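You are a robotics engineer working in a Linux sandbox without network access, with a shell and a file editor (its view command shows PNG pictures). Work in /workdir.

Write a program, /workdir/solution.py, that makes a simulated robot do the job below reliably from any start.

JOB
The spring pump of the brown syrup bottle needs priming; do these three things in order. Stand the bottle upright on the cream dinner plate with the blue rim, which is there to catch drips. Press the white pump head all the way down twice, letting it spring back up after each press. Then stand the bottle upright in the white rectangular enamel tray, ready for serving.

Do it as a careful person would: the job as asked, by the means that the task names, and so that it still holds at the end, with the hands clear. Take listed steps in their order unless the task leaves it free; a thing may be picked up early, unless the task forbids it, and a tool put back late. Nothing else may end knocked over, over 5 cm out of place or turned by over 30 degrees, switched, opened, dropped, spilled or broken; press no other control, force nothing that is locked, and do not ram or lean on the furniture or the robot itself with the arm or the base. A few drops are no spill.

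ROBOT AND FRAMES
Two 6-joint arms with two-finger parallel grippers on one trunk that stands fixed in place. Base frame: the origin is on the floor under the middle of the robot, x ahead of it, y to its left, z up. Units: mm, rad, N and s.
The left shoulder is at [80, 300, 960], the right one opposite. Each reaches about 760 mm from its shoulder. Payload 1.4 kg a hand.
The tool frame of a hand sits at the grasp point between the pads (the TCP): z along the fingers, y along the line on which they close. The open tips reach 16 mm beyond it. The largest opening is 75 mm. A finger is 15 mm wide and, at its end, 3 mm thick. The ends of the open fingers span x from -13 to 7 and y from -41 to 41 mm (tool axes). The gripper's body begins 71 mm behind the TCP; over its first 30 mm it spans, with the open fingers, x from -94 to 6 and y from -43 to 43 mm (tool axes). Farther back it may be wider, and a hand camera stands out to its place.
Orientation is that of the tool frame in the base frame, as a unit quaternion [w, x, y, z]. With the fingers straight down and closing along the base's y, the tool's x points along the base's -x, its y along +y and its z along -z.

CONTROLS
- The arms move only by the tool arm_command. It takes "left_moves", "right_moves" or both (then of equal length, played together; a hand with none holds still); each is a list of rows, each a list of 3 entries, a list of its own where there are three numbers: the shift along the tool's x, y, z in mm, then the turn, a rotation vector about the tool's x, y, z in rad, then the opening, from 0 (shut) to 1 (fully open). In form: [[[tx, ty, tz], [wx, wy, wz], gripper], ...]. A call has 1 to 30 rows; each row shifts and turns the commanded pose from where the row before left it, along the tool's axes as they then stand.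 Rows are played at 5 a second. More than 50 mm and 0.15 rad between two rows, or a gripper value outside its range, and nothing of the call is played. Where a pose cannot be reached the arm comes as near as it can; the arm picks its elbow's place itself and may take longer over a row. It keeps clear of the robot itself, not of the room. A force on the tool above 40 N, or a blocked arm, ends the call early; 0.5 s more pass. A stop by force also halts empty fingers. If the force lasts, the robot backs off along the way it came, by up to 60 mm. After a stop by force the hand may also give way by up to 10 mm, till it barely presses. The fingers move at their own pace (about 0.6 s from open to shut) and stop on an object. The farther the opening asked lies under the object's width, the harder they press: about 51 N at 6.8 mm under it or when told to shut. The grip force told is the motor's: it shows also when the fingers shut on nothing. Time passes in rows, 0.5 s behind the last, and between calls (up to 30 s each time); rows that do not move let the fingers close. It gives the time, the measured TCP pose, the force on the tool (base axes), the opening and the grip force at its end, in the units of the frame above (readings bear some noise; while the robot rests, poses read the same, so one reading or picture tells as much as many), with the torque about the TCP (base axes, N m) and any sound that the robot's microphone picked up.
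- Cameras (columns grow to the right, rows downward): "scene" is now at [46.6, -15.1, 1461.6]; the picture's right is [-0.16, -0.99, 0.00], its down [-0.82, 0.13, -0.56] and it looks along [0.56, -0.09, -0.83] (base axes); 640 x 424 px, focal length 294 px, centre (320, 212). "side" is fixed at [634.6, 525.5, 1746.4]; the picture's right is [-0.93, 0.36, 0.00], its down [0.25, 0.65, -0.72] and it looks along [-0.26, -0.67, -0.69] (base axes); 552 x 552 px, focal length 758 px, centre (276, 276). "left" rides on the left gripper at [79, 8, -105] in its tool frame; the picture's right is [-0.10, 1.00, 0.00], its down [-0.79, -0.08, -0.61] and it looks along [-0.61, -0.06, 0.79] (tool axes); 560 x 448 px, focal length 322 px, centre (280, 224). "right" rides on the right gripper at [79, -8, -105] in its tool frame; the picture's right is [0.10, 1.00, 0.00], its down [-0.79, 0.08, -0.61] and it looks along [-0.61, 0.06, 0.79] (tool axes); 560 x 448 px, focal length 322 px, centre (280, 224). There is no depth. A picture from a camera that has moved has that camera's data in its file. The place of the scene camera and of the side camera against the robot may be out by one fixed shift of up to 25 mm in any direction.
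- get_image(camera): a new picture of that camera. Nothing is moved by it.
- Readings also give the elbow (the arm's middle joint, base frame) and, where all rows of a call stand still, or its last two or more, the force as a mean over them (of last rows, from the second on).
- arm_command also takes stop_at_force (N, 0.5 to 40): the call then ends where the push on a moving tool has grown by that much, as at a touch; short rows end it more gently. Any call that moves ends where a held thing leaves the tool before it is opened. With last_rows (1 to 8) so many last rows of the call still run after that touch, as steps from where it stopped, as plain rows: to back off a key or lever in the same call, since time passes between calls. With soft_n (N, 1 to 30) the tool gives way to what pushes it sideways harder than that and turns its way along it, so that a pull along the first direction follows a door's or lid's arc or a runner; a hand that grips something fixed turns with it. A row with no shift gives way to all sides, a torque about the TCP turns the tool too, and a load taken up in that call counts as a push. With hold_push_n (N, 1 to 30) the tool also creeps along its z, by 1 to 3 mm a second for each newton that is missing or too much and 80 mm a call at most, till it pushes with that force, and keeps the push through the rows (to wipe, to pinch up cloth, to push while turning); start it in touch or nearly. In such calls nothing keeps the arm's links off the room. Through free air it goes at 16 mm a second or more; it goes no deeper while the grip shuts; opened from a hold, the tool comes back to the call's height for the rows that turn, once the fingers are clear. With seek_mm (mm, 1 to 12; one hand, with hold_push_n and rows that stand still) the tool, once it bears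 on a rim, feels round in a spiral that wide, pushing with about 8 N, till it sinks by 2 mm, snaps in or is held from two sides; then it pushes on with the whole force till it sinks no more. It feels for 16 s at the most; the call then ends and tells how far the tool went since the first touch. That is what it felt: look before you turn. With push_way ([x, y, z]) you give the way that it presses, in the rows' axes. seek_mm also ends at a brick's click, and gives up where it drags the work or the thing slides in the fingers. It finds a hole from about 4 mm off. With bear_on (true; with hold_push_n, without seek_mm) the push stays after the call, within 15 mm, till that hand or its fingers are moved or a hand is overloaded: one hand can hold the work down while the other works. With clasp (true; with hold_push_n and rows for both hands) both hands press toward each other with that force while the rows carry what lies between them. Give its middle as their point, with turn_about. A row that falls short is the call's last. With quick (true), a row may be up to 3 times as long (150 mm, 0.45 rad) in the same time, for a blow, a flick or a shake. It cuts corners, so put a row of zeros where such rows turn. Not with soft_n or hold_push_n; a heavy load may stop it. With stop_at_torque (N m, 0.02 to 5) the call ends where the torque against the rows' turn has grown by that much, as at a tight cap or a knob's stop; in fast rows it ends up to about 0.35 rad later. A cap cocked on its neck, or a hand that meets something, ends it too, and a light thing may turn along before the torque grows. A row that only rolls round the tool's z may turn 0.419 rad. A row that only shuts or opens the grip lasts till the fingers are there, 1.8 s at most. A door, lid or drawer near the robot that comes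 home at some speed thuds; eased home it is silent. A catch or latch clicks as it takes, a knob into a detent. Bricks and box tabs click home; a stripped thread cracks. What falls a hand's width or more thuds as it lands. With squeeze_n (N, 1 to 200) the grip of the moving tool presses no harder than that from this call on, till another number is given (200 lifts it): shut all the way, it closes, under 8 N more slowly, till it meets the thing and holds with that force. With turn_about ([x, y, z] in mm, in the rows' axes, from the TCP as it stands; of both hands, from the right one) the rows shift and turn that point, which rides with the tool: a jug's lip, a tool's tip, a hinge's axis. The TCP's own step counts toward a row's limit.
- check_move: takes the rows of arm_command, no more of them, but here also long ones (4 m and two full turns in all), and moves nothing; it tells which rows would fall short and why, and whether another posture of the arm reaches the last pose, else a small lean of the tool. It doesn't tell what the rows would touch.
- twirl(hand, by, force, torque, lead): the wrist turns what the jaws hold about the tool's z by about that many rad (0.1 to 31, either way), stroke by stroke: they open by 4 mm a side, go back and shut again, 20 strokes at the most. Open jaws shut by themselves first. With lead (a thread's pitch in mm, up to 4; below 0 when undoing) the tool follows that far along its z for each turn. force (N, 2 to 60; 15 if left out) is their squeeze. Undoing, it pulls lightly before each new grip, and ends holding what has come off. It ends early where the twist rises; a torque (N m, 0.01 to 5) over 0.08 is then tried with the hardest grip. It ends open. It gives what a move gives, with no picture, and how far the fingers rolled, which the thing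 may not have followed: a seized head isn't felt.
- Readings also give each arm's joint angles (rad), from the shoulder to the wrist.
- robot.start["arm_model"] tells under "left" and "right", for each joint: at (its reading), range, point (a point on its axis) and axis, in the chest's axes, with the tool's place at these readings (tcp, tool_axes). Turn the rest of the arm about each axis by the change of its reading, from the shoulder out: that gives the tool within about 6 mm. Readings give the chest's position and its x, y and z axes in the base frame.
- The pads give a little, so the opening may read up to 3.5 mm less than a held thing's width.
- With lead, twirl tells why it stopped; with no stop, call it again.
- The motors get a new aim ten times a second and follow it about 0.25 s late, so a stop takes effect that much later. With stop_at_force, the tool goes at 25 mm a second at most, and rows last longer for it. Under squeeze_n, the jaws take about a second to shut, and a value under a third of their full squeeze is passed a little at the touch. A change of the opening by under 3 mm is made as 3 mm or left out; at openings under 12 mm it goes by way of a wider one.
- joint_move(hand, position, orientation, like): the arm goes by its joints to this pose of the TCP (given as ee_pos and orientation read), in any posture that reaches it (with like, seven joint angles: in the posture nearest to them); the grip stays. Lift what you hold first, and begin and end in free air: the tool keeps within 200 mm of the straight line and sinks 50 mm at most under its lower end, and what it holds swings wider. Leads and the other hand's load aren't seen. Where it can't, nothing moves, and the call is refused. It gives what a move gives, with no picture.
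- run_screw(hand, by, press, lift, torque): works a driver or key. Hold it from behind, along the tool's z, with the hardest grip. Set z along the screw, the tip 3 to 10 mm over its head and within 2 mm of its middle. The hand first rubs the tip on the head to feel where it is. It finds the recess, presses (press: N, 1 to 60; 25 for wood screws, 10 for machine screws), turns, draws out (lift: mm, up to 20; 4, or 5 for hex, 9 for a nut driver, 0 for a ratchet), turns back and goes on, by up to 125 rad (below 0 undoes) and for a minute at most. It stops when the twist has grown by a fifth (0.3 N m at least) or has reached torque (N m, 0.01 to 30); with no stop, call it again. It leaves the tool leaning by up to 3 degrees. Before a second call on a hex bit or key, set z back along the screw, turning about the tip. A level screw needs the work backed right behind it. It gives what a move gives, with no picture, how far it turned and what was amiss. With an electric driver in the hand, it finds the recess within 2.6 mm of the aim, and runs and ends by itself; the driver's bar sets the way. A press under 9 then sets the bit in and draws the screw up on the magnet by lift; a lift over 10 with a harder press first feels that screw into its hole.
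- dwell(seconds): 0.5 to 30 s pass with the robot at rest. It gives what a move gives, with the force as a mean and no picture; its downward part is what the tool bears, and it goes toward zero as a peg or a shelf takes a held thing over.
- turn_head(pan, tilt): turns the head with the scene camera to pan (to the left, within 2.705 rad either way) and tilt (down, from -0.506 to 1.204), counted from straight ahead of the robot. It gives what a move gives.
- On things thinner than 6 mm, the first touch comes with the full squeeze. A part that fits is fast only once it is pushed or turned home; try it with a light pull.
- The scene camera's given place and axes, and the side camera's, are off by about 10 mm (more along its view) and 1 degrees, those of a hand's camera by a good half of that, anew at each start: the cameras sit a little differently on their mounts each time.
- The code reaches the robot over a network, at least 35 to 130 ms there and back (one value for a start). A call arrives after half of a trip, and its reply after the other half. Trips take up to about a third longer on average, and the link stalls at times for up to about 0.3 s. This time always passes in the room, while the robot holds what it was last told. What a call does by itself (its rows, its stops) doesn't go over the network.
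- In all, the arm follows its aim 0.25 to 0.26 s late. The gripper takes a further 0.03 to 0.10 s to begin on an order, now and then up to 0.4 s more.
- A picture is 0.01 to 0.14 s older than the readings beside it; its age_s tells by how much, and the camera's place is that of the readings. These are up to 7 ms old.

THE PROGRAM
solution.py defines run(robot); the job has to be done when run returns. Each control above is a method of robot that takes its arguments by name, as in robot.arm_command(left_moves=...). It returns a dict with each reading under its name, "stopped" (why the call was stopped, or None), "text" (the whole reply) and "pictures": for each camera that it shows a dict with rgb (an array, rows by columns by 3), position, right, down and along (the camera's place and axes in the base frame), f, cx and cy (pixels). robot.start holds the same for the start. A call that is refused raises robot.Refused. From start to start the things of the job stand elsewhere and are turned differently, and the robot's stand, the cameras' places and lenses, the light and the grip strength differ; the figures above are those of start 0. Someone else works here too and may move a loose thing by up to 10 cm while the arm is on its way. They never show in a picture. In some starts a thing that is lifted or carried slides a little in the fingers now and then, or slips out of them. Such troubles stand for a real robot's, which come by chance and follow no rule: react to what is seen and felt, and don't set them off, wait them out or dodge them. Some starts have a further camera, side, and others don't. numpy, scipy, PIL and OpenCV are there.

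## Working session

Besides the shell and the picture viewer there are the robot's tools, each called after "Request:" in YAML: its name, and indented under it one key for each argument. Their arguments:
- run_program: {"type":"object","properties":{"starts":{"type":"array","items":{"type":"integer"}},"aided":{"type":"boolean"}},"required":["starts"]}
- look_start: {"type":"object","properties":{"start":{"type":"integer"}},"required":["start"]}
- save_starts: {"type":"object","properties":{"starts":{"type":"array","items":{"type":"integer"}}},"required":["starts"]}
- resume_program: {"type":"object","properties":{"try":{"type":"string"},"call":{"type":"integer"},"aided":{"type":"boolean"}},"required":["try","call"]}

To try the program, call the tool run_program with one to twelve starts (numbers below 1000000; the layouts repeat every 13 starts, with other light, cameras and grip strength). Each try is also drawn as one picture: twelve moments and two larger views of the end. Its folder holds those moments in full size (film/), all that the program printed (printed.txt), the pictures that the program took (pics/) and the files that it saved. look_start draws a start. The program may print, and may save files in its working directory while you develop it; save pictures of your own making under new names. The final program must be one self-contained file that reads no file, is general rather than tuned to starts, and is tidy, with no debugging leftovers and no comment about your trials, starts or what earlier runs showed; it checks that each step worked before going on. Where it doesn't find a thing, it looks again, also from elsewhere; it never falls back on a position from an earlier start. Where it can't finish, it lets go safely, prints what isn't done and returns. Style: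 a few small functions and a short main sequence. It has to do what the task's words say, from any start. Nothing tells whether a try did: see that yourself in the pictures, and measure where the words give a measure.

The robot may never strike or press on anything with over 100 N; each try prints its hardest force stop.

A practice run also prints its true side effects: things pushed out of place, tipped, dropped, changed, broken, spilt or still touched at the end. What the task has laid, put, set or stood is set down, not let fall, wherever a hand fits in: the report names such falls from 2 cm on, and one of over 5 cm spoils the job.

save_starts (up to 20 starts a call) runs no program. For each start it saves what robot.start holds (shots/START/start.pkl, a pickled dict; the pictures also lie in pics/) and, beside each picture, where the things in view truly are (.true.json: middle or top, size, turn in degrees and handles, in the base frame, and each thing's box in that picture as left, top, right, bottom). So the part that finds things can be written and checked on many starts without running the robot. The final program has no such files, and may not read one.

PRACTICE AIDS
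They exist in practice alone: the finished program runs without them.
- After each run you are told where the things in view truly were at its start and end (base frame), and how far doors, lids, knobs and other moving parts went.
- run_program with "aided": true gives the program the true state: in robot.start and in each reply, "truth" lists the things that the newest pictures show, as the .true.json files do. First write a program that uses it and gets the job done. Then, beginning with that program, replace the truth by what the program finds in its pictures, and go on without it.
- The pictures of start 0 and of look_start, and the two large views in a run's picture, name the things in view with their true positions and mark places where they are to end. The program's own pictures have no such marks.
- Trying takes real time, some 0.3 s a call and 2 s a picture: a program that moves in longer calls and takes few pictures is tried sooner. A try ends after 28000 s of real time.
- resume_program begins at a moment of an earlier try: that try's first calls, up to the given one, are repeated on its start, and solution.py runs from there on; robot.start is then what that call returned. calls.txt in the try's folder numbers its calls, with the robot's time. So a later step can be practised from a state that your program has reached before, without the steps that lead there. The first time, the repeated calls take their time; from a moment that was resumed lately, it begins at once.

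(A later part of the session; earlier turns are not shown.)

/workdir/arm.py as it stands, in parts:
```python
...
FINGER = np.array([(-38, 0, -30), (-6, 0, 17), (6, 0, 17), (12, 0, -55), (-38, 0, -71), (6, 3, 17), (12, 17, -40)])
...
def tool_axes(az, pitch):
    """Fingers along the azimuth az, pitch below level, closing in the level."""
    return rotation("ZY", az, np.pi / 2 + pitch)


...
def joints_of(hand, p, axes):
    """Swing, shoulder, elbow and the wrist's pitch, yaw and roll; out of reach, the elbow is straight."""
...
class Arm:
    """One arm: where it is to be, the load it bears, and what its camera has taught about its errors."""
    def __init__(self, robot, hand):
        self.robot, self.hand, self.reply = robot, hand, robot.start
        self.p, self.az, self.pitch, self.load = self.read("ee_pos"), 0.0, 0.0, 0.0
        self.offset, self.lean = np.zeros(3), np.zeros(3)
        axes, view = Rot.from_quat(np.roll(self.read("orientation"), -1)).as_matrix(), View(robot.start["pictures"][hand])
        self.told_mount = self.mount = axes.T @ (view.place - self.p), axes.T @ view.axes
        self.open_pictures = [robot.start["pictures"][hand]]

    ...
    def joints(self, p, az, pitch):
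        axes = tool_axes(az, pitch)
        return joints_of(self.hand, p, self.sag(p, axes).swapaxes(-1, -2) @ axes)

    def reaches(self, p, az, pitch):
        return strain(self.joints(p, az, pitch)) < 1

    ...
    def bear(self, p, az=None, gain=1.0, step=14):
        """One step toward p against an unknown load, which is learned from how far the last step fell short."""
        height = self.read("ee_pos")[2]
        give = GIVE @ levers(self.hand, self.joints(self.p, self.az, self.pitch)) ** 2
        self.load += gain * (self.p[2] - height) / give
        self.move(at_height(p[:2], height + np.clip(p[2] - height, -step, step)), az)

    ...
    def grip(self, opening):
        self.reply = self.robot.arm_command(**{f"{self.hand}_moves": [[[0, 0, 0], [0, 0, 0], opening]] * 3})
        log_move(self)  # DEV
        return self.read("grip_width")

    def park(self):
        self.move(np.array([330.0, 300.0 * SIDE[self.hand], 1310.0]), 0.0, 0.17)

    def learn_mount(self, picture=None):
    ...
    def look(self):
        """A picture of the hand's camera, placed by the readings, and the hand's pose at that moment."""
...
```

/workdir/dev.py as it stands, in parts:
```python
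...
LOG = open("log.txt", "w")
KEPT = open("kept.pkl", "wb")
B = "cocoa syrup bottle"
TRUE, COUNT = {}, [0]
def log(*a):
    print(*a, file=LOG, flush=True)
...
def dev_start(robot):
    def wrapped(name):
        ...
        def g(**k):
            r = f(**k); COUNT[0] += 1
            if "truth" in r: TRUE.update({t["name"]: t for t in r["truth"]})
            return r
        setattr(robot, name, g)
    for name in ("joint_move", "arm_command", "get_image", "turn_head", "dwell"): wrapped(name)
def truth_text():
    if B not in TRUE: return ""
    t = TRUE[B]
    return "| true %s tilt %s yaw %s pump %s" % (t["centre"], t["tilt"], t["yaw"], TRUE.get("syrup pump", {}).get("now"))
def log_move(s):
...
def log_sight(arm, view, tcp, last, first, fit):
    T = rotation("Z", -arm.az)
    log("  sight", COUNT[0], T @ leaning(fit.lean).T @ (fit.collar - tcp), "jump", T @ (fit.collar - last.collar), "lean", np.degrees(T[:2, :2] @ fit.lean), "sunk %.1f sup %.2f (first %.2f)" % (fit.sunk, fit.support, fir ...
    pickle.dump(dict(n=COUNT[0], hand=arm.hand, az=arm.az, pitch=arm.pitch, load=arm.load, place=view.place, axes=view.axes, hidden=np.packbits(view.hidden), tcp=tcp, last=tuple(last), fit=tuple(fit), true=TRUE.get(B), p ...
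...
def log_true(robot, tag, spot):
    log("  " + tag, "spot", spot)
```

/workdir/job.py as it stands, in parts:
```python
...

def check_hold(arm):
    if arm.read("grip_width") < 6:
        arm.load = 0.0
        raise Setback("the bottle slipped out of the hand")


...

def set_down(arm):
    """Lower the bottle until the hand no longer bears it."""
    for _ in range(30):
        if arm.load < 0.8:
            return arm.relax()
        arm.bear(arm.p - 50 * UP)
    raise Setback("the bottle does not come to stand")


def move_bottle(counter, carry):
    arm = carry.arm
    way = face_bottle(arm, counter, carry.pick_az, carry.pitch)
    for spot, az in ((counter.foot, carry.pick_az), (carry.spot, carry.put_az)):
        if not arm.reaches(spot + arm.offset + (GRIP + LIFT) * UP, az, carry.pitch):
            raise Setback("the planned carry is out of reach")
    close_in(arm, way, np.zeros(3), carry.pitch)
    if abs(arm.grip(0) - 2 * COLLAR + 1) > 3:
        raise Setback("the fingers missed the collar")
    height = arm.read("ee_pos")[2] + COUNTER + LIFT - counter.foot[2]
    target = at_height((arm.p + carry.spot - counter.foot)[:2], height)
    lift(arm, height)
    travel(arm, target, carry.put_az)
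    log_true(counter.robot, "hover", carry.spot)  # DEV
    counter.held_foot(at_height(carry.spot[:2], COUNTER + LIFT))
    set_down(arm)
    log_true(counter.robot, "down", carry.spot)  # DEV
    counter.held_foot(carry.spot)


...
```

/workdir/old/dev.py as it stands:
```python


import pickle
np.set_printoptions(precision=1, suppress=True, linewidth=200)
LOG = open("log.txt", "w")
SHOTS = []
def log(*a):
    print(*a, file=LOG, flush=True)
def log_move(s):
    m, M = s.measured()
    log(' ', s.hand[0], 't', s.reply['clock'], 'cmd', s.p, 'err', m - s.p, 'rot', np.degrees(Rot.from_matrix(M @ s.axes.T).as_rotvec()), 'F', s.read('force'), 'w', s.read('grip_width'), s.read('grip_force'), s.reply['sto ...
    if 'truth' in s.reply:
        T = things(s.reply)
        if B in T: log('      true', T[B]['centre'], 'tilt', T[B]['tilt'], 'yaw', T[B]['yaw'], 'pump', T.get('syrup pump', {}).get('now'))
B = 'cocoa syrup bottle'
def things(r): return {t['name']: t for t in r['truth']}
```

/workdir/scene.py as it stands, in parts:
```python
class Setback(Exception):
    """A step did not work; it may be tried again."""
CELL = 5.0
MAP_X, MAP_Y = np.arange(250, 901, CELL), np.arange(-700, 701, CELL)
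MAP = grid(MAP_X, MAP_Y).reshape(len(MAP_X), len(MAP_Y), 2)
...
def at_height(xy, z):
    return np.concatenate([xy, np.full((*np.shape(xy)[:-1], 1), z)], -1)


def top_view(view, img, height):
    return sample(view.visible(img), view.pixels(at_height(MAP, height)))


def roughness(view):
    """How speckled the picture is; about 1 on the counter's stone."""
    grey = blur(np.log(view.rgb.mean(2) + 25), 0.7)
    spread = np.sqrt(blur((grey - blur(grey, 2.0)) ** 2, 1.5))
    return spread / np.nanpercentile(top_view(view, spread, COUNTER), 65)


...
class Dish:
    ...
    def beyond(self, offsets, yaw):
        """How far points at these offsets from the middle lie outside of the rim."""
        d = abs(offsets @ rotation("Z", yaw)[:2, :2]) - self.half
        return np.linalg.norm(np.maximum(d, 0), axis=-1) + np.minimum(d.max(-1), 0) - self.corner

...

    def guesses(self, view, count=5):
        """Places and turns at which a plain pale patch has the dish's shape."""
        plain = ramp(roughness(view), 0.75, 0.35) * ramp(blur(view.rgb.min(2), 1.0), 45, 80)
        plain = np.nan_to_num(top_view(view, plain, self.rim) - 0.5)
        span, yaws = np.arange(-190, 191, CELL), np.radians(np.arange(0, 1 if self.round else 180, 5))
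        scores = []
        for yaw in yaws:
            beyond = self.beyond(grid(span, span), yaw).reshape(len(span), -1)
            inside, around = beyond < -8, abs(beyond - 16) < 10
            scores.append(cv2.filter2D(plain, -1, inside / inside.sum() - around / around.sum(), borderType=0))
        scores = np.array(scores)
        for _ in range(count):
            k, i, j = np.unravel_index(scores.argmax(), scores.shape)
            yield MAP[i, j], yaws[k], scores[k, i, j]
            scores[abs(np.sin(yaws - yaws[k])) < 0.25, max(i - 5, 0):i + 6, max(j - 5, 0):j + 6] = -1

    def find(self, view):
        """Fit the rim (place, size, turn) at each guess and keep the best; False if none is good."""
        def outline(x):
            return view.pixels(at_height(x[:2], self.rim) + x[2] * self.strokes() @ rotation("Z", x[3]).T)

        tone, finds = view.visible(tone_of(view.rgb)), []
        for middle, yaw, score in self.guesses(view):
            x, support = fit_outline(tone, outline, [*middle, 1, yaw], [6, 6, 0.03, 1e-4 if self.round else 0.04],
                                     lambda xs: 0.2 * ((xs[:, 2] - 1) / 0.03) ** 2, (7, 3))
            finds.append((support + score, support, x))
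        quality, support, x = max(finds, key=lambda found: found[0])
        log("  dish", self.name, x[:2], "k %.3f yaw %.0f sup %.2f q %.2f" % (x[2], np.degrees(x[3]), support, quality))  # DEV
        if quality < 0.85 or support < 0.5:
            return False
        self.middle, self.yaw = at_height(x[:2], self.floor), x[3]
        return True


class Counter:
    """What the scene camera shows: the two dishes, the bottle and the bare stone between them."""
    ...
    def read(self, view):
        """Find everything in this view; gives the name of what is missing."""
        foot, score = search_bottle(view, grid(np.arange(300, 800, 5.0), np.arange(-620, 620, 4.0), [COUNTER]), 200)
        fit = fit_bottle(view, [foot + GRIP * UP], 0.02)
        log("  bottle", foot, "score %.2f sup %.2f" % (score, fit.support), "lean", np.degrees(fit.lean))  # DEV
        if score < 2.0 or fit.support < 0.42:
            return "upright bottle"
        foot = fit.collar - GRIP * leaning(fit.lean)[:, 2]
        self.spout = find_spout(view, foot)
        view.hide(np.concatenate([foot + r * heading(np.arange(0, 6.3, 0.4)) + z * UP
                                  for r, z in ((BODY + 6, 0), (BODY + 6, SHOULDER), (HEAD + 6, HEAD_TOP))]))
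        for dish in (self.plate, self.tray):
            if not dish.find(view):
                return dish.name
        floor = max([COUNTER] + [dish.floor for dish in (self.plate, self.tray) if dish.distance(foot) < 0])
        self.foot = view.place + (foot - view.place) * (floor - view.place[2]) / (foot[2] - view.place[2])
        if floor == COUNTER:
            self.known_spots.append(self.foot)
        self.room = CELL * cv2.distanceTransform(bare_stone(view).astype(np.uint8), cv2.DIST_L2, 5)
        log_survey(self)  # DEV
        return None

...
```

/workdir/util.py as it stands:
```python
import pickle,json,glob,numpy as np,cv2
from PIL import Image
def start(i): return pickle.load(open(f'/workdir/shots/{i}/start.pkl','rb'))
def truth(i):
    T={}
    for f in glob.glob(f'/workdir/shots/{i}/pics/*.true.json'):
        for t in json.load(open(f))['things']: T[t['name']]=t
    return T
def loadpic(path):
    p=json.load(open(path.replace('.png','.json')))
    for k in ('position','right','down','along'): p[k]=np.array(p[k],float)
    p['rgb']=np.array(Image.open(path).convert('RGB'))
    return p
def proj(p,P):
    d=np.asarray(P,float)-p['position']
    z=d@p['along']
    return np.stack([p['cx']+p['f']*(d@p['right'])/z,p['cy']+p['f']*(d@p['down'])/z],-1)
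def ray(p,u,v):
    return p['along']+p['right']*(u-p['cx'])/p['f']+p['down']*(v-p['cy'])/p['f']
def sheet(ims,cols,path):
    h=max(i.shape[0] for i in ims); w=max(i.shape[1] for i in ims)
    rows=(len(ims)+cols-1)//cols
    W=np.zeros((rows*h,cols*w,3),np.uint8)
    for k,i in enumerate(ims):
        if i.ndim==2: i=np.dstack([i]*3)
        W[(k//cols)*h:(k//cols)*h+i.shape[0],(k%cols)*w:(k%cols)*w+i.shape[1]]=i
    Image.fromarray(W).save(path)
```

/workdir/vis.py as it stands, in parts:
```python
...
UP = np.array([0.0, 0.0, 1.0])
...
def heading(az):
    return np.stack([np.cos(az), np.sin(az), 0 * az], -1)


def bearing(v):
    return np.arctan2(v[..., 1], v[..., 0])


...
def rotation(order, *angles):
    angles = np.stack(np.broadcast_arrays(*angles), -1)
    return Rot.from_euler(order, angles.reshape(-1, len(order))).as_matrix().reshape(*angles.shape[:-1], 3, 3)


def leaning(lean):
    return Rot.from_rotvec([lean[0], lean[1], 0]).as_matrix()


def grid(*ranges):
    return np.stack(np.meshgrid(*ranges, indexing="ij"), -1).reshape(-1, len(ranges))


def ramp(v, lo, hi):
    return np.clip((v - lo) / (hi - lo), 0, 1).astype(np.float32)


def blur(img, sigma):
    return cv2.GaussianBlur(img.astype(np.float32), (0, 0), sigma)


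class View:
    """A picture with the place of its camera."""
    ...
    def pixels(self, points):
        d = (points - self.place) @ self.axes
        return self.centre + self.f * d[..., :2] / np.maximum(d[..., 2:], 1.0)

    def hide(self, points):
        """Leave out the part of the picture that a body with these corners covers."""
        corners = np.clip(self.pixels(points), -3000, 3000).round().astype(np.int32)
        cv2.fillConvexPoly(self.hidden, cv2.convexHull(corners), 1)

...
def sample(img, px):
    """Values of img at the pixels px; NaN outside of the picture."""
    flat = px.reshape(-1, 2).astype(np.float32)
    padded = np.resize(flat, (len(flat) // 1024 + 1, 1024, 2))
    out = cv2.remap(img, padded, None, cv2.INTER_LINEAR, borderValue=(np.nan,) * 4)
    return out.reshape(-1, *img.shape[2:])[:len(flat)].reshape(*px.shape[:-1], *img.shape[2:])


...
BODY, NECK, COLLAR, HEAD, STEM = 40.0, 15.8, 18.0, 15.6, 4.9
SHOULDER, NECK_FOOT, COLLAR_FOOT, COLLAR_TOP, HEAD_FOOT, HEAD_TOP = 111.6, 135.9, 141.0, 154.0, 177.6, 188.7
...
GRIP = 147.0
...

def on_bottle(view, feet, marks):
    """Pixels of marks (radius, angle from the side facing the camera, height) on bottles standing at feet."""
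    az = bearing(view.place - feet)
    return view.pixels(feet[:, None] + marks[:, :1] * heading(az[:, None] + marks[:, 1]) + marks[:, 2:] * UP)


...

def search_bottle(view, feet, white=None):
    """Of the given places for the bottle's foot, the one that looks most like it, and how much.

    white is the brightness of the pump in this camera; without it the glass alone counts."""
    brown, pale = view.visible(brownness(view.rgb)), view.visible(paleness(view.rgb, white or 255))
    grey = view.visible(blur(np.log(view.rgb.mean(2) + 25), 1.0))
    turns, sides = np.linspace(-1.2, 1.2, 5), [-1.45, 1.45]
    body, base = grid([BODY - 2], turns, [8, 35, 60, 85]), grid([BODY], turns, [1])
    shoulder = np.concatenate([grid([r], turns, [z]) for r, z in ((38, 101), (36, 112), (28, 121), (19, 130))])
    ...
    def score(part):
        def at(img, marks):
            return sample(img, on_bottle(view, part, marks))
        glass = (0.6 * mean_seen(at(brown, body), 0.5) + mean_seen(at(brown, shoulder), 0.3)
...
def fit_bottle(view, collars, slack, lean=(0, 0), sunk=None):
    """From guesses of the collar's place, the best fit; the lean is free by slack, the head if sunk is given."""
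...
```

View /workdir/runs/015_start4/pics/193_right.png

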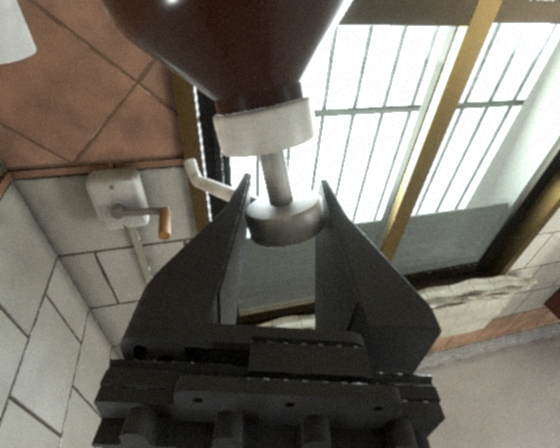

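```bash
cd /workdir && python3 - <<'E'
import re
s=open('vis.py').read()
s=s.replace('''def on_bottle(view, feet, marks):
    """Pixels of marks (radius, angle from the side facing the camera, height) on bottles standing at feet."""
    az = bearing(view.place - feet)
    return view.pixels(feet[:, None] + marks[:, :1] * heading(az[:, None] + marks[:, 1]) + marks[:, 2:] * UP)
''','''def on_bottle(view, feet, marks, lean=(0, 0)):
    """Pixels of marks (radius, angle from the side facing the camera, height) on bottles with these feet."""
    turn = leaning(lean)
    az = bearing((view.place - feet) @ turn)
    return view.pixels(feet[:, None] + (marks[:, :1] * heading(az[:, None] + marks[:, 1]) + marks[:, 2:] * UP) @ turn.T)
''')
s=s.replace('def search_bottle(view, feet, white=None):','def search_bottle(view, feet, white=None, lean=(0, 0)):')
s=s.replace('return sample(img, on_bottle(view, part, marks))','return sample(img, on_bottle(view, part, marks, lean))')
open('vis.py','w').write(s)
E
cat > t_held.py <<'E'
import time,sys
exec(open('vis.py').read()); log=print
def log_curve(s): pass
exec(open('scene.py').read()); exec(open('arm.py').read())
import util
np.set_printoptions(precision=1,suppress=True)
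pic=util.loadpic('runs/015_start4/pics/193_right.png')
st=util.start(4)
class R: start=st
arm=Arm(R,'right')
view=View(pic)
axes=view.axes@arm.told_mount[1].T; tcp=view.place-axes@arm.told_mount[0]
view.place=tcp+axes@(arm.told_mount[0]+[-4.1,-2.8,-5.4])
for side in (1,-1): view.hide(tcp+((FINGER+[0,31.3/2,0])*[1,side,1])@axes.T)
t=time.time()
res=[]
for lean in grid(*[np.radians(np.arange(-28,29,7))]*2):
    feet=tcp+grid([-8,-4,0,4,8],[-8,-4,0,4,8],-GRIP-np.arange(-4,42,3.))@leaning(lean).T
    foot,score=search_bottle(view,feet,90,lean)
    res.append((score,lean,foot))
res.sort(key=lambda r:-r[0])
print(time.time()-t)
for score,lean,foot in res[:6]:
    fit=fit_bottle(view,[foot+GRIP*leaning(lean)[:,2]],0.15,lean)
    print('%.2f'%score,np.degrees(lean),'->',np.degrees(fit.lean),leaning(fit.lean).T@(fit.collar-tcp),'sup %.2f'%fit.support, 'foot dir',np.degrees(bearing(-leaning(fit.lean)[:,2])))
print(time.time()-t)
E
python3 t_held.py; sed -n '1,30p' runs/014_start4/log.txt | cut -c1-200; grep -n "sight" runs/014_start4/log.txt | cut -c1-150
```

```text
3.624678373336792
2.99 [-14. -21.] -> [-12.1 -19.9] [ 23.    3.1 -34.2] sup 0.40 foot dir -31.369371553640814
2.98 [-14. -28.] -> [-14.5 -26.4] [ -1.   -0.3 -32.6] sup 0.52 foot dir -28.76039279483498
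2.88 [-14. -14.] -> [-17.   -7.8] [ 16.6   1.7 -35.3] sup 0.44 foot dir -65.44872779544274
2.87 [-21. -14.] -> [-14.8 -12.3] [  9.5   0.3 -35.7] sup 0.40 foot dir -50.32557147667104
2.85 [-21. -21.] -> [-14.5 -15.5] [  8.    0.4 -36.3] sup 0.43 foot dir -42.94280638688554
2.80 [-21. -28.] -> [-14.5 -25.2] [ -1.6  -0.5 -33.2] sup 0.52 foot dir -29.865257434482604
4.06365180015564
    1 l t 1.2 p [ 330.  300. 1310.] az 0 pi 10 err [-0.3 -0.6  6.1] load 0.0 w 75.1   | true [608.0, -24.0, 977.0] tilt 0 yaw 89.0 pump -0.0
    2 r t 2.4 p [ 330. -300. 1310.] az 0 pi 10 err [ 1.1 -0.5  1.8] load 0.0 w 75.1   | true [608.0, -24.0, 977.0] tilt 0 yaw 89.0 pump -0.0
  bottle [615. -40. 900.] score 3.47 sup 0.85 lean [-0.4 -0.1]
  dish plate [ 465.2 -322.3] k 1.002 yaw 0 sup 0.86 q 1.70
  dish tray [457.9 277. ] k 0.999 yaw 43 sup 0.83 q 1.61
SURVEY 4 foot [612.3 -41.4 900. ] spout 0 plate [ 465.2 -322.3  905. ] tray [457.9 277.  907. ] rel plate [147.1 280.8] rel tray [ 154.3 -318.4]
   true rel plate [135. 281.] rel tray [ 149. -309.] | true [608.0, -24.0, 977.0] tilt 0 yaw 89.0 pump -0.0
  plan cost 1.8 right [14. 25. -5.] [ 452.2 -311.4  905. ] 282 relays
    6 r t 6.3 p [ 440.1 -121.7 1147. ] az 25 pi 20 err [ 1.6  0.5 -7.9] load 0.0 w 75.1   | true [608.0, -24.0, 977.0] tilt 0 yaw 89.0 pump -0.0
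    8 r t 7.3 p [ 440.1 -121.7 1102. ] az 25 pi 20 err [ 1.4  0.4 -0.5] load 0.0 w 75.1   | true [608.0, -24.0, 977.0] tilt 0 yaw 89.0 pump -0.0
    9 r t 8.2 p [ 440.1 -121.7 1057. ] az 25 pi 20 err [0.1 0.4 1.7] load 0.0 w 75.1   | true [608.0, -24.0, 977.0] tilt 0 yaw 89.0 pump -0.0
  mount [-3.9 -3.1 -6.4] sup 0.74
  sight 10 [201.4  20.6 -21.6] jump [11.8 20.3 -1.7] lean [-1.6 -2.5] sunk -0.0 sup 0.74 (first 0.48) | true [608.0, -24.0, 977.0] tilt 0 yaw 89.0 pump -0.0
  held [ 0.  -2.5  0. ] score 2.19
  offset [ 1.7 23.9 -9.9]
    12 r t 10.5 p [ 468.8 -102.6 1051.6] az 25 pi 19 err [-2.7 -1.8 -2.7] load 0.0 w 75.1   | true [608.0, -24.0, 977.0] tilt 0 yaw 89.0 pump -0.0
    13 r t 11.7 p [ 497.5  -83.6 1046.2] az 25 pi 17 err [-3.2 -2.5 -3. ] load 0.0 w 75.1   | true [608.0, -24.0, 977.0] tilt 0 yaw 89.0 pump -0.0
    14 r t 12.5 p [ 526.2  -64.5 1040.8] az 25 pi 16 err [-3.2 -2.9 -3.5] load 0.0 w 75.1   | true [608.0, -24.0, 977.0] tilt 0 yaw 89.0 pump -0.0
    15 r t 13.4 p [ 555.   -45.4 1035.4] az 25 pi 14 err [-2.3 -3.1 -0.5] load 0.0 w 75.1   | true [608.0, -24.0, 977.0] tilt 0 yaw 89.0 pump -0.0
  mount [-4.1 -2.6 -5.6] sup 0.71
  sight 16 [72.8  0.7  9.4] jump [ 3.4 -1.7  8.7] lean [-0.1 -1. ] sunk -0.0 sup 0.66 (first 0.66) | true [608.0, -24.0, 977.0] tilt 0 yaw 89.0 pump -0.0
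    17 r t 14.6 p [ 576.5  -35.  1040.1] az 25 pi 14 err [-1.9 -1.9  1.8] load 0.0 w 75.1   | true [608.0, -24.0, 977.0] tilt 0 yaw 89.0 pump -0.0
    18 r t 15.5 p [ 598.   -24.5 1044.8] az 25 pi 14 err [-1.2 -1.2  3.8] load 0.0 w 75.1   | true [608.0, -24.0, 977.0] tilt 0 yaw 89.0 pump -0.0
  mount [-4.1 -2.8 -5.4] sup 0.71
  sight 19 [20.8 -3.7 -1.8] jump [-3.1 -2.7  2.8] lean [-0.4 -0.1] sunk -0.0 sup 0.67 (first 0.67) | true [608.0, -24.0, 977.0] tilt 0 yaw 89.0 pump -0.0
    20 r t 16.8 p [ 618.4  -19.1 1043. ] az 25 pi 14 err [-2.5  0.2  3.5] load 0.0 w 75.1   | true [608.0, -24.0, 977.0] tilt 0 yaw 89.0 pump -0.0
  sight 21 [ 3.6 -5.1  3.1] jump [ 2.3 -3.2  3.7] lean [-1.3 -1.4] sunk -0.0 sup 0.60 (first 0.60) | true [608.0, -24.0, 977.0] tilt 0 yaw 89.0 pump -0.0
    22 r t 17.7 p [ 623.8  -22.2 1046.1] az 25 pi 14 err [-2.7  0.4  4.2] load 0.0 w 75.1   | true [608.0, -24.0, 977.0] tilt 0 yaw 89.0 pump -0.0
  sight 23 [-1.8  0.1 -0.7] jump [-2.2  0.3  0.2] lean [-1.2 -0.6] sunk -0.0 sup 0.61 (first 0.61) | true [608.0, -24.0, 977.0] tilt 0 yaw 89.0 pump -0.0
    24 r t 19.4 p [ 623.8  -22.2 1046.1] az 25 pi 14 err [-1.4  0.7  4.4] load 0.0 w 33.9   | true [608.0, -24.0, 977.0] tilt 0 yaw 89.0 pump -0.0
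13:  sight 10 [201.4  20.6 -21.6] jump [11.8 20.3 -1.7] lean [-1.6 -2.5] sunk -0.0 sup 0.74 (first 0.48) | true [608.0, -24.0, 977.0] tilt 0 yaw 89.0 
21:  sight 16 [72.8  0.7  9.4] jump [ 3.4 -1.7  8.7] lean [-0.1 -1. ] sunk -0.0 sup 0.66 (first 0.66) | true [608.0, -24.0, 977.0] tilt 0 yaw 89.0 pum
25:  sight 19 [20.8 -3.7 -1.8] jump [-3.1 -2.7  2.8] lean [-0.4 -0.1] sunk -0.0 sup 0.67 (first 0.67) | true [608.0, -24.0, 977.0] tilt 0 yaw 89.0 pum
27:  sight 21 [ 3.6 -5.1  3.1] jump [ 2.3 -3.2  3.7] lean [-1.3 -1.4] sunk -0.0 sup 0.60 (first 0.60) | true [608.0, -24.0, 977.0] tilt 0 yaw 89.0 pum
29:  sight 23 [-1.8  0.1 -0.7] jump [-2.2  0.3  0.2] lean [-1.2 -0.6] sunk -0.0 sup 0.61 (first 0.61) | true [608.0, -24.0, 977.0] tilt 0 yaw 89.0 pum
85:  sight 72 [188.    5.1 -19.5] jump [-3.4  5.2 -5.2] lean [ 0.1 -0.6] sunk -0.0 sup 0.71 (first 0.71) | true [454.0, -289.0, 982.0] tilt 0 yaw 63.0
93:  sight 79 [ 61.2  -6.9 -52. ] jump [ 2.7 -6.9 11.4] lean [ 0.2 -0.4] sunk -0.0 sup 0.64 (first 0.48) | true [454.0, -289.0, 982.0] tilt 0 yaw 63.0
96:  sight 82 [  0.5  -2.3 -59.2] jump [-3.8 -2.4  8.2] lean [0.4 1.4] sunk -0.0 sup 0.55 (first 0.55) | true [454.0, -289.0, 982.0] tilt 0 yaw 63.0 p
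98:  sight 84 [  8.4   0.7 -70.1] jump [-0.2 -0.  -3.4] lean [-0.1  4.5] sunk -0.0 sup 0.61 (first 0.61) | true [454.0, -289.0, 982.0] tilt 0 yaw 63.0
100:  sight 86 [  5.4   0.6 -65.7] jump [-5.6 -0.6  0.3] lean [-0.3  4.2] sunk 0.0 sup 0.61 (first 0.61) | true [454.0, -289.0, 982.0] tilt 0 yaw 63.0
104:  sight 90 [  1.   -0.2 -55.8] jump [-0.7  0.5 -1.9] lean [-0.2  6.5] sunk 2.9 sup 0.66 (first 0.66) | true [453.0, -289.0, 982.0] tilt 0 yaw 63.0
106:  sight 92 [  0.8  -0.5 -52.1] jump [-0.7  0.3 -0.4] lean [0.3 7.3] sunk 6.6 sup 0.70 (first 0.70) | true [453.0, -289.0, 982.0] tilt 0 yaw 63.0 p
108:  sight 94 [  0.5  -0.6 -48.6] jump [-1.5 -0.3 -1.2] lean [0.4 7.7] sunk 10.1 sup 0.70 (first 0.70) | true [453.0, -289.0, 982.0] tilt 0 yaw 63.0 
110:  sight 96 [  1.5  -0.6 -46.9] jump [ 1.1 -0.1 -1.9] lean [0.5 7.1] sunk 11.7 sup 0.64 (first 0.64) | true [453.0, -289.0, 982.0] tilt 0 yaw 63.0 
112:  sight 98 [  0.8  -0.1 -44.3] jump [-0.8 -0.1 -4.2] lean [-0.4  7.2] sunk 14.2 sup 0.60 (first 0.60) | true [453.0, -289.0, 982.0] tilt 0 yaw 63.
114:  sight 100 [ -4.3  -0.2 -41.5] jump [-1.6 -1.1 -0.1] lean [-1.1  7.1] sunk 16.0 sup 0.63 (first 0.63) | true [453.0, -289.0, 982.0] tilt 0 yaw 63
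116:  sight 102 [ -4.3  -0.6 -41.8] jump [-0.4  0.8 -1.1] lean [-0.4  7.7] sunk 15.8 sup 0.64 (first 0.64) | true [453.0, -289.0, 982.0] tilt 0 yaw 63
122:  sight 108 [  4.7   0.2 -68.4] jump [ 1.2 -0.1 -2.6] lean [-0.2  4.4] sunk -1.8 sup 0.63 (first 0.63) | true [453.0, -289.0, 982.0] tilt 0 yaw 63
124:  sight 110 [  2.3   0.  -64.3] jump [-7.7 -0.6  3.3] lean [0.1 4.6] sunk -0.0 sup 0.60 (first 0.60) | true [453.0, -289.0, 982.0] tilt 0 yaw 63.0
128:  sight 114 [ -2.2  -0.8 -55.3] jump [-1.  -0.1 -1.7] lean [0.1 6. ] sunk 3.4 sup 0.66 (first 0.53) | true [453.0, -289.0, 982.0] tilt 0 yaw 63.0 
130:  sight 116 [ -2.7  -0.9 -50.8] jump [-1.2 -0.2 -0.2] lean [0.3 7.1] sunk 7.7 sup 0.66 (first 0.66) | true [453.0, -289.0, 982.0] tilt 0 yaw 63.0 
132:  sight 118 [ -2.4  -0.8 -48.5] jump [-1.3  0.1 -1. ] lean [0.1 7.6] sunk 10.0 sup 0.67 (first 0.67) | true [453.0, -289.0, 982.0] tilt 0 yaw 63.0
134:  sight 120 [ -1.   -1.  -46.9] jump [ 1.3  0.1 -2.4] lean [0.6 7.7] sunk 11.8 sup 0.61 (first 0.61) | true [453.0, -289.0, 982.0] tilt 0 yaw 63.0
136:  sight 122 [ -3.4  -0.3 -42.7] jump [-1.2 -0.7 -3.9] lean [-0.9  7. ] sunk 15.1 sup 0.58 (first 0.58) | true [453.0, -289.0, 982.0] tilt 0 yaw 63
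138:  sight 124 [ -5.4  -0.2 -41.8] jump [-1.2 -0.5 -0.8] lean [-1.3  6.9] sunk 15.6 sup 0.65 (first 0.65) | true [453.0, -289.0, 982.0] tilt 0 yaw 63
140:  sight 126 [ -5.2  -0.2 -42.3] jump [ 0.5  1.1 -1.4] lean [-1.1  7.4] sunk 15.5 sup 0.61 (first 0.61) | true [453.0, -289.0, 982.0] tilt 0 yaw 63
147:  sight 133 [  2.1  -0.3 -64.1] jump [ 0.  -0.4 -0.8] lean [-0.2  5.8] sunk -0.3 sup 0.64 (first 0.64) | true [453.0, -289.0, 982.0] tilt 0 yaw 63
165:  sight 146 [209.6  -1.5  -5.7] jump [18.1 -1.   7.2] lean [ 3.1 -0.1] sunk -0.0 sup 0.69 (first 0.69) | true [453.0, -289.0, 982.0] tilt 0 yaw 63
172:  sight 152 [59.3 -4.   7.5] jump [-6.3 -5.3  8.8] lean [-2.  -1.9] sunk -0.0 sup 0.68 (first 0.39) | true [453.0, -289.0, 982.0] tilt 0 yaw 63.0 
174:  sight 154 [23.6 -1.2  8.4] jump [-4.3 -0.7  1.3] lean [-0.2  1.2] sunk 0.0 sup 0.66 (first 0.66) | true [453.0, -289.0, 982.0] tilt 0 yaw 63.0 p
176:  sight 156 [0.3 0.6 0.4] jump [-1.2 -0.2  1. ] lean [0.1 0.6] sunk -0.0 sup 0.58 (first 0.58) | true [453.0, -289.0, 982.0] tilt 0 yaw 63.0 pump 
239:  sight 213 [189.1  13.1 -19.1] jump [ 0.2 12.8  8.2] lean [ 1.4 -4.5] sunk -0.0 sup 0.78 (first 0.48) | true [537.0, 284.0, 977.0] tilt 0 yaw 105
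247:  sight 219 [67.9 -3.9 13. ] jump [-0.2 -2.8  7.3] lean [ 0.4 -0.3] sunk 0.0 sup 0.70 (first 0.47) | true [537.0, 284.0, 977.0] tilt 0 yaw 105.0 p
251:  sight 222 [20.6 -0.3 -1.6] jump [-2.7 -0.2  2.1] lean [0.8 2.2] sunk 0.0 sup 0.66 (first 0.66) | true [537.0, 284.0, 977.0] tilt 0 yaw 105.0 pum
253:  sight 224 [ 2.4 -0.7  4.2] jump [ 2.3 -0.8  1.4] lean [-0.2  0.9] sunk 0.0 sup 0.65 (first 0.65) | true [537.0, 284.0, 977.0] tilt 0 yaw 105.0 p
255:  sight 226 [-1.6 -0.2 -3. ] jump [0.1 0.4 0.9] lean [-0.1  1. ] sunk 0.0 sup 0.64 (first 0.64) | true [537.0, 284.0, 977.0] tilt 0 yaw 105.0 pump
```

```bash
cd /workdir && python3 - <<'E'
s=open('arm.py').read()
s=s.replace("""        self.offset, self.lean = np.zeros(3), np.zeros(3)
""","""        self.offset, self.lean, self.skew, self.width = np.zeros(3), np.zeros(3), np.zeros(3), 0.0
""")
s=s.replace("""        axes = tool_axes(az, pitch)
        return joints_of(""","""        axes = rotation("Z", az) @ leaning(self.skew) @ tool_axes(0, pitch)
        return joints_of(""")
s=s.replace("""    def park(self):
""","""    def park(self):
        self.skew = np.zeros(3)
""")
open('arm.py','w').write(s)

s=open('job.py').read()
a=s.index('def check_hold'); b=s.index('def set_down')
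s=s[:a]+'''def sight_held(arm):
    """How the bottle hangs in the fingers, and the way from the TCP to its collar once it is upright."""
    view, tcp, _ = arm.look()
    slides = grid([-5, 0, 5], [-5, 0, 5], -GRIP - np.arange(-4, 42, 3.0))
    finds = [(*search_bottle(view, tcp + slides @ leaning(lean).T, 90, lean), lean)
             for lean in grid(*[np.radians(np.arange(-28, 29, 7))] * 2)]
    fits = [fit_bottle(view, [foot + GRIP * leaning(lean)[:, 2]], 0.15, lean)
            for foot, _, lean in sorted(finds, key=lambda found: -found[1])[:8]]
    fit = max(fits, key=lambda fit: fit.support - 0.005 * np.linalg.norm(np.cross(fit.collar - tcp, leaning(fit.lean)[:, 2])))
    log_sight(arm, view, tcp, fit, fit, fit)  # DEV
    return fit, leaning(fit.lean).T @ (fit.collar - tcp)


def slid(arm):
    """Whether the fingers have changed their opening since they took hold."""
    if arm.read("grip_width") < 6:
        arm.load = 0.0
        raise Setback("the bottle slipped out of the hand")
    return abs(arm.read("grip_width") - arm.width) > 1.2


def rehang(arm, height):
    """Raise a bottle that has slid and turn the hand till it hangs upright; gives the TCP's new height."""
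    arm.width = arm.grip(0)
    slid(arm)
    fit, way = sight_held(arm)
    lift(arm, height - way[2])
    turn = rotation("Z", -arm.az) @ [*fit.lean, 0] / 6
    for _ in range(6):
        arm.skew = arm.skew - turn
        if not arm.reaches(arm.p, arm.az, arm.pitch):
            arm.skew = arm.skew + turn
            break
        arm.bear(at_height(arm.p[:2], height - way[2]), gain=0.5)
    return height - way[2]


def lift(arm, height):
    for _ in range(25):
        arm.bear(at_height(arm.p[:2], height))
        if slid(arm) or arm.read("ee_pos")[2] > height - 4:
            return
        if arm.load > 12:
            break
    raise Setback("the bottle does not come up")


def travel(arm, p, az):
    start, first, height = arm.p, arm.az, p[2]
    count = int(max(np.linalg.norm((p - start)[:2]) / 30, abs(az - first) / 0.12)) + 1
    for share in np.arange(count + 2).clip(0, count) / count:
        if slid(arm):
            height = rehang(arm, p[2])
        arm.bear(at_height((start + (p - start) * share)[:2], height), first + (az - first) * share, 0.5)


'''+s[b:]
s=s.replace('''    if abs(arm.grip(0) - 2 * COLLAR + 1) > 3:
''','''    arm.width = arm.grip(0)
    if abs(arm.width - 2 * COLLAR + 1) > 3:
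''')
s=s.replace('''    log_true(counter.robot, "hover", carry.spot)  # DEV
''','''    log_true(counter.robot, "hover", carry.spot)  # DEV
    sight_held(arm)  # DEV
''')
open('job.py','w').write(s)

s=open('dev.py').read()
s=s.replace('''            if "truth" in r: TRUE.update({t["name"]: t for t in r["truth"]})
''','''            if "truth" in r:
                for t in r["truth"]:
                    if t["name"] in TRUE and t["name"] != B and "centre" in t and np.linalg.norm(np.subtract(t["centre"], TRUE[t["name"]]["centre"])) > 2.5 and "pump" not in t["name"]:
                        log("  MOVED", COUNT[0], t["name"], TRUE[t["name"]]["centre"], t["centre"])
                TRUE.update({t["name"]: t for t in r["truth"]})
            if name == "get_image":
                pickle.dump(dict(n=COUNT[0], camera=k["camera"], true={n: TRUE.get(n) for n in (B, "dirty plate", "enamel tray", "syrup pump")}, reads={a: b for a, b in r.items() if a.startswith(("left_", "right_"))}), SHOTS); SHOTS.flush()
''')
s=s.replace('KEPT = open("kept.pkl", "wb")','KEPT = open("kept.pkl", "wb")\nSHOTS = open("shots.pkl", "wb")')
s=s.replace('''    log("  " + tag, "spot", spot)''','''    log("  " + tag, "spot", spot, "rel plate", np.subtract(TRUE[B]["centre"], TRUE["dirty plate"]["centre"])[:2] if "dirty plate" in TRUE else "", "rel tray", np.subtract(TRUE[B]["centre"], TRUE["enamel tray"]["centre"])[:2] if "enamel tray" in TRUE else "")''')
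open('dev.py','w').write(s)
E
ls runs/014_start4/pics | grep scene.png | tr '\n' ' '; sed -n '275,330p' runs/014_start4/log.txt | cut -c1-180 | grep -v '^    '
```

```text
000_scene.png 004_scene.png 011_scene.png 052_scene.png 064_scene.png 075_scene.png 080_scene.png 157_scene.png 162_scene.png 206_scene.png 216_scene.png 227_scene.png 234_scene.png 265_scene.png 275_scene.png 285_scene.png 287_scene.png 289_scene.png 291_scene.png 293_scene.png 295_scene.png 297_scene.png 299_scene.png 301_scene.png 303_scene.png 305_scene.png 307_scene.png 309_scene.png 311_scene.png 313_scene.png 315_scene.png 317_scene.png 319_scene.png 321_scene.png 323_scene.png 325_scene.png 327_scene.png 329_scene.png 331_scene.png 333_scene.png 335_scene.png 337_scene.png 339_scene.png 341_scene.png 343_scene.png 345_scene.png 347_scene.png 349_scene.png 351_scene.png 353_scene.png 355_scene.png 357_scene.png 359_scene.png 361_scene.png 363_scene.png   down spot [406.5 333.  907. ]
  held [-2.5  0.   0. ] score 1.61
  bottle [415. 340. 900.] score 2.93 sup 0.72 lean [0.  0.5]
  dish plate [ 465.2 -322.3] k 1.002 yaw -0 sup 0.86 q 1.49
  dish tray [570.5 -18.5] k 1.023 yaw 132 sup 0.40 q 1.03
  bottle [410. 340. 900.] score 3.07 sup 0.71 lean [0.1 0.4]
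  dish plate [ 462.4 -320.4] k 1.000 yaw -0 sup 0.86 q 1.51
  dish tray [605.1  12.3] k 1.015 yaw 95 sup 0.42 q 1.03
  bottle [415. 344. 900.] score 2.97 sup 0.66 lean [0.2 0.2]
  dish plate [ 465.4 -320.4] k 1.003 yaw 0 sup 0.85 q 1.44
  dish tray [580.8 -35.3] k 0.999 yaw 147 sup 0.42 q 1.02
  bottle [410. 336. 900.] score 2.96 sup 0.72 lean [0.  0.6]
  dish plate [ 465. -325.] k 1.000 yaw 0 sup 0.86 q 1.54
  dish tray [569.  -16.6] k 1.034 yaw 132 sup 0.41 q 1.02
  bottle [415. 340. 900.] score 2.97 sup 0.73 lean [0.1 0.4]
  dish plate [ 467.9 -323.9] k 1.006 yaw 0 sup 0.85 q 1.49
  dish tray [569.1   4.1] k 1.001 yaw 99 sup 0.40 q 1.02
SETBACK the tray is not to be seen
  bottle [415. 340. 900.] score 2.89 sup 0.71 lean [0.  0.6]
  dish plate [ 465.2 -322.3] k 1.002 yaw -0 sup 0.86 q 1.49
  dish tray [578.3 -28.5] k 1.019 yaw 153 sup 0.41 q 1.02
  bottle [410. 340. 900.] score 3.07 sup 0.70 lean [0.2 0.6]
  dish plate [ 462.4 -320.4] k 1.000 yaw -0 sup 0.86 q 1.51
  dish tray [568.8 -15.4] k 1.014 yaw 133 sup 0.42 q 1.03
  bottle [415. 344. 900.] score 3.10 sup 0.66 lean [ 0.3 -0. ]
  dish plate [ 466.1 -321. ] k 1.002 yaw 0 sup 0.86 q 1.45
  dish tray [580.1 -20.8] k 0.983 yaw 102 sup 0.43 q 1.03
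  bottle [410. 336. 900.] score 3.03 sup 0.70 lean [0.2 0.2]
  dish plate [ 465. -325.] k 1.000 yaw -0 sup 0.86 q 1.54
  dish tray [567.7 -18. ] k 1.027 yaw 132 sup 0.40 q 1.01
  bottle [415. 340. 900.] score 2.92 sup 0.74 lean [0.2 0.3]
  dish plate [ 467.9 -323.9] k 1.006 yaw -0 sup 0.86 q 1.49
  dish tray [540.6 -28.2] k 1.029 yaw 158 sup 0.40 q 1.01
SETBACK the tray is not to be seen
  bottle [415. 340. 900.] score 2.97 sup 0.71 lean [0.1 0.5]
  dish plate [ 465.2 -322.3] k 1.002 yaw 0 sup 0.86 q 1.49
  dish tray [568.  -18.9] k 1.023 yaw 130 sup 0.41 q 1.03
  bottle [410. 340. 900.] score 3.05 sup 0.69 lean [-0.   0.6]
  dish plate [ 462.1 -320.7] k 0.997 yaw -0 sup 0.85 q 1.50
```

```bash
cd /workdir && cat > t_dish.py <<'E'
import time,sys
exec(open('vis.py').read()); log=print
def log_curve(s): pass
def log_survey(s): pass
exec(open('scene.py').read())
import util
np.set_printoptions(precision=1,suppress=True)
pic=util.loadpic(sys.argv[1])
view=View(pic); c=Counter(None)
print(c.read(view))
plain = ramp(roughness(view), 0.75, 0.35) * ramp(blur(view.rgb.min(2), 1.0), 45, 80)
tv=np.nan_to_num(top_view(view,plain,930),nan=0.5)[::-1,::-1]
rgb=np.nan_to_num(top_view(view,view.rgb,930))[::-1,::-1]
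for g in c.tray.guesses(view,10): print(g)
util.sheet([pic['rgb'],cv2.resize((tv*255).astype(np.uint8),None,fx=2.27,fy=2.27),cv2.resize(rgb.astype(np.uint8),None,fx=2.27,fy=2.27)],2,'pics/t.png')
E
python3 t_dish.py runs/014_start4/pics/285_scene.png
```

```text
  bottle [415. 340. 900.] score 2.93 sup 0.72 lean [0.  0.5]
  dish plate [ 465.2 -322.3] k 1.002 yaw -0 sup 0.86 q 1.49
  dish tray [570.5 -18.5] k 1.023 yaw 132 sup 0.40 q 1.03
tray
(array([585., -20.]), np.float64(2.2689280275926285), np.float32(0.62787676))
(array([590., -45.]), np.float64(2.705260340591211), np.float32(0.6223287))
(array([580.,  -5.]), np.float64(1.7453292519943295), np.float32(0.60586256))
(array([575., -20.]), np.float64(2.007128639793479), np.float32(0.59527993))
(array([585., -50.]), np.float64(2.9670597283903604), np.float32(0.58053577))
(array([590., -50.]), np.float64(2.443460952792061), np.float32(0.5779598))
(array([560., -35.]), np.float64(2.705260340591211), np.float32(0.56576276))
(array([615., -55.]), np.float64(2.9670597283903604), np.float32(0.5604435))
(array([575.,   5.]), np.float64(1.4835298641951802), np.float32(0.5598582))
(array([590., -15.]), np.float64(2.530727415391778), np.float32(0.5549677))
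```

View /workdir/pics/t.png

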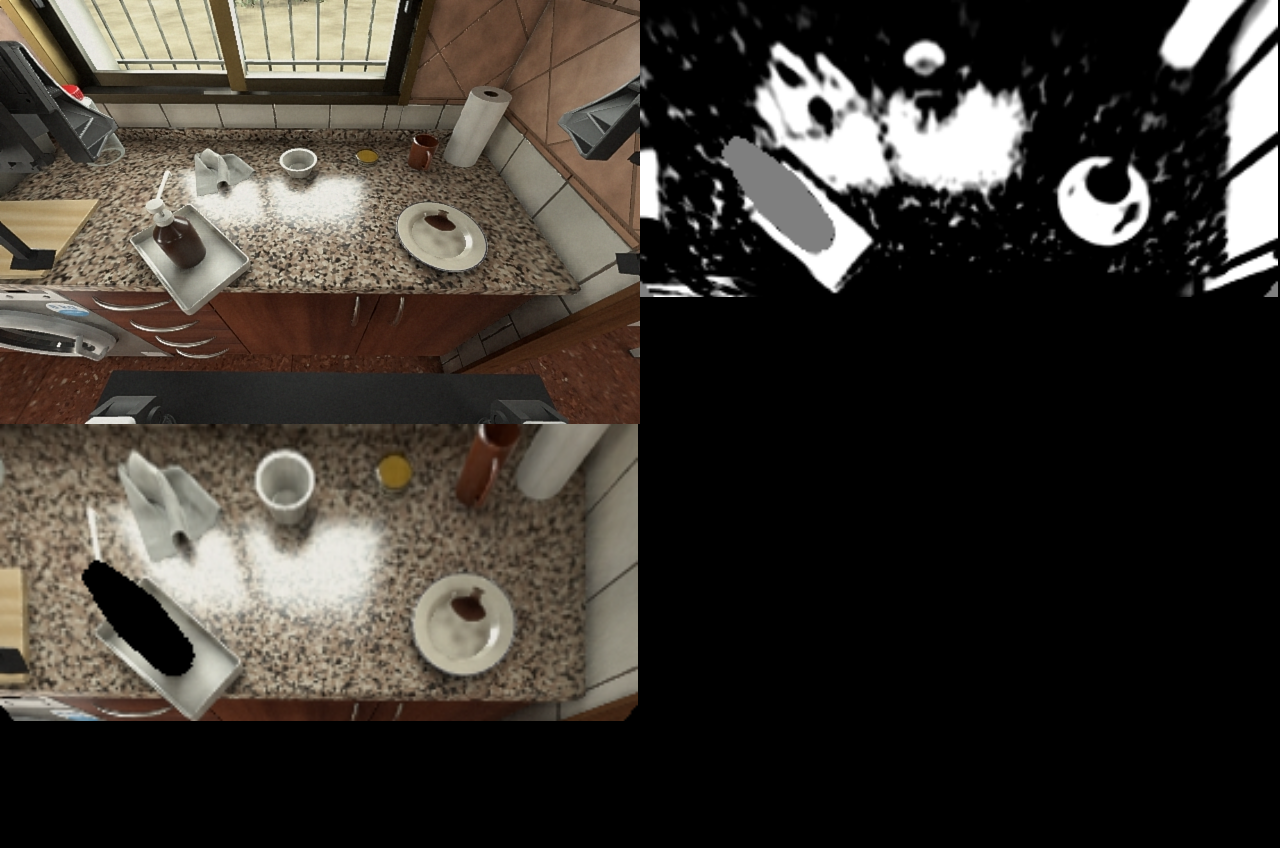

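```bash
cd /workdir && python3 - <<'E'
s=open('scene.py').read()
a=s.index('    def guesses'); b=s.index('    def find')
s=s[:a]+'''    def guesses(self, view, count=8):
        """Places and turns at which a plain pale patch has the dish's shape, after the one it last had."""
        plain = ramp(roughness(view), 0.75, 0.35) * ramp(blur(view.rgb.min(2), 1.0), 45, 80)
        plain = top_view(view, plain, self.rim) - 0.5
        span, yaws = np.arange(-190, 191, CELL), np.radians(np.arange(0, 1 if self.round else 180, 5))

        def mean_over(part):
            total, seen = (cv2.filter2D(img, -1, part / part.sum(), borderType=0)
                           for img in (np.nan_to_num(plain), np.isfinite(plain).astype(np.float32)))
            return total / np.maximum(seen, 0.6)

        beyonds = [self.beyond(grid(span, span), yaw).reshape(len(span), -1) for yaw in yaws]
        scores = np.array([mean_over(beyond < -8) - mean_over(abs(beyond - 16) < 10) for beyond in beyonds])
        if self.middle is not None:
            i, j = abs(MAP_X - self.middle[0]).argmin(), abs(MAP_Y - self.middle[1]).argmin()
            yield self.middle[:2], self.yaw, scores[abs(np.sin(yaws - self.yaw)).argmin(), i, j]
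        for _ in range(count):
            k, i, j = np.unravel_index(scores.argmax(), scores.shape)
            yield MAP[i, j], yaws[k], scores[k, i, j]
            scores[abs(np.sin(yaws - yaws[k])) < 0.3, max(i - 7, 0):i + 8, max(j - 7, 0):j + 8] = -1

'''+s[b:]
s=s.replace("finds.append((support + score, support, x))","finds.append((support + 0.6 * score, support, x))")
s=s.replace("if quality < 0.85 or support < 0.5:","if quality < 0.75 or support < 0.5:")
s=s.replace("((BODY + 6, 0), (BODY + 6, SHOULDER), (HEAD + 6, HEAD_TOP))","((BODY + 9, 0), (BODY + 9, SHOULDER), (HEAD + 9, HEAD_TOP))")
open('scene.py','w').write(s)
E
time python3 t_dish.py runs/014_start4/pics/285_scene.png; cat t_scene.py | head -40
```

```text
  bottle [415. 340. 900.] score 2.93 sup 0.72 lean [0.  0.5]
  dish plate [ 465.2 -322.3] k 1.002 yaw -0 sup 0.86 q 1.24
  dish tray [406.8 332.3] k 1.002 yaw 48 sup 0.86 q 1.26
None
(array([406.8, 332.3]), np.float64(0.8390517591582111), np.float32(0.63640785))
(array([400., 335.]), np.float64(0.8726646259971648), np.float32(0.6781394))
(array([ 445., -680.]), np.float64(2.356194490192345), np.float32(0.632383))
(array([ 470., -690.]), np.float64(2.007128639793479), np.float32(0.628369))
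(array([585., -20.]), np.float64(2.2689280275926285), np.float32(0.6277916))
(array([590., -45.]), np.float64(2.705260340591211), np.float32(0.6223165))
(array([580.,  -5.]), np.float64(1.7453292519943295), np.float32(0.6057379))
(array([ 430., -670.]), np.float64(0.0), np.float32(0.5953432))
(array([ 835., -575.]), np.float64(2.356194490192345), np.float32(0.56074363))
(array([575., -50.]), np.float64(3.0543261909900767), np.float32(0.55628335))
(array([ 890., -520.]), np.float64(2.6179938779914944), np.float32(0.5537069))
exec(open('vis.py').read()); exec(open('scene.py').read())
from util import *
import time
np.set_printoptions(precision=2,suppress=True,linewidth=200)
ims=[]
plate=Dish('plate',230,230,115,24); tray=Dish('tray',280,170,12,30)
for i in range(12):
    pic=pickle.load(open(f'runs/004_start{i}/log.pkl','rb'))[0]['pic']; v=View(pic); T=truth(i)
    im=cv2.resize(pic['rgb'],None,fx=2,fy=2,interpolation=cv2.INTER_CUBIC); row=''
    t=time.time()
    for d,n in ((plate,'dirty plate'),(tray,'enamel tray')):
        x,q,sup,sc=fit_dish(v,d,0.03)
        c=v.place[:2]+(x[:2]-v.place[:2])/x[2]
        row+=f" | err {x[:2]-T[n]['centre'][:2]} scaled {(c-T[n]['centre'][:2]).round()} k {x[2]:.3f} sup {sup:.2f} sc {sc:.2f}"
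        if d is tray: row+=' yaw %.1f'%((np.degrees(x[3])-T[n]['yaw']+45)%90-45)
        for s in v.pixels(np.array([x[0],x[1],d.rim])+d.strokes()@Rot.from_euler('z',x[3]).as_matrix().T*x[2]): cv2.polylines(im,[((s*2+.5)*16).astype(np.int32)],False,(255,0,0),1,cv2.LINE_AA,4)
    print(i,row,'%.1fs'%(time.time()-t)); ims.append(im[250:600,200:1120])
sheet(ims,2,'pics/v1.png')
real	0m2.648s
user	0m2.566s
sys	0m0.165s
```

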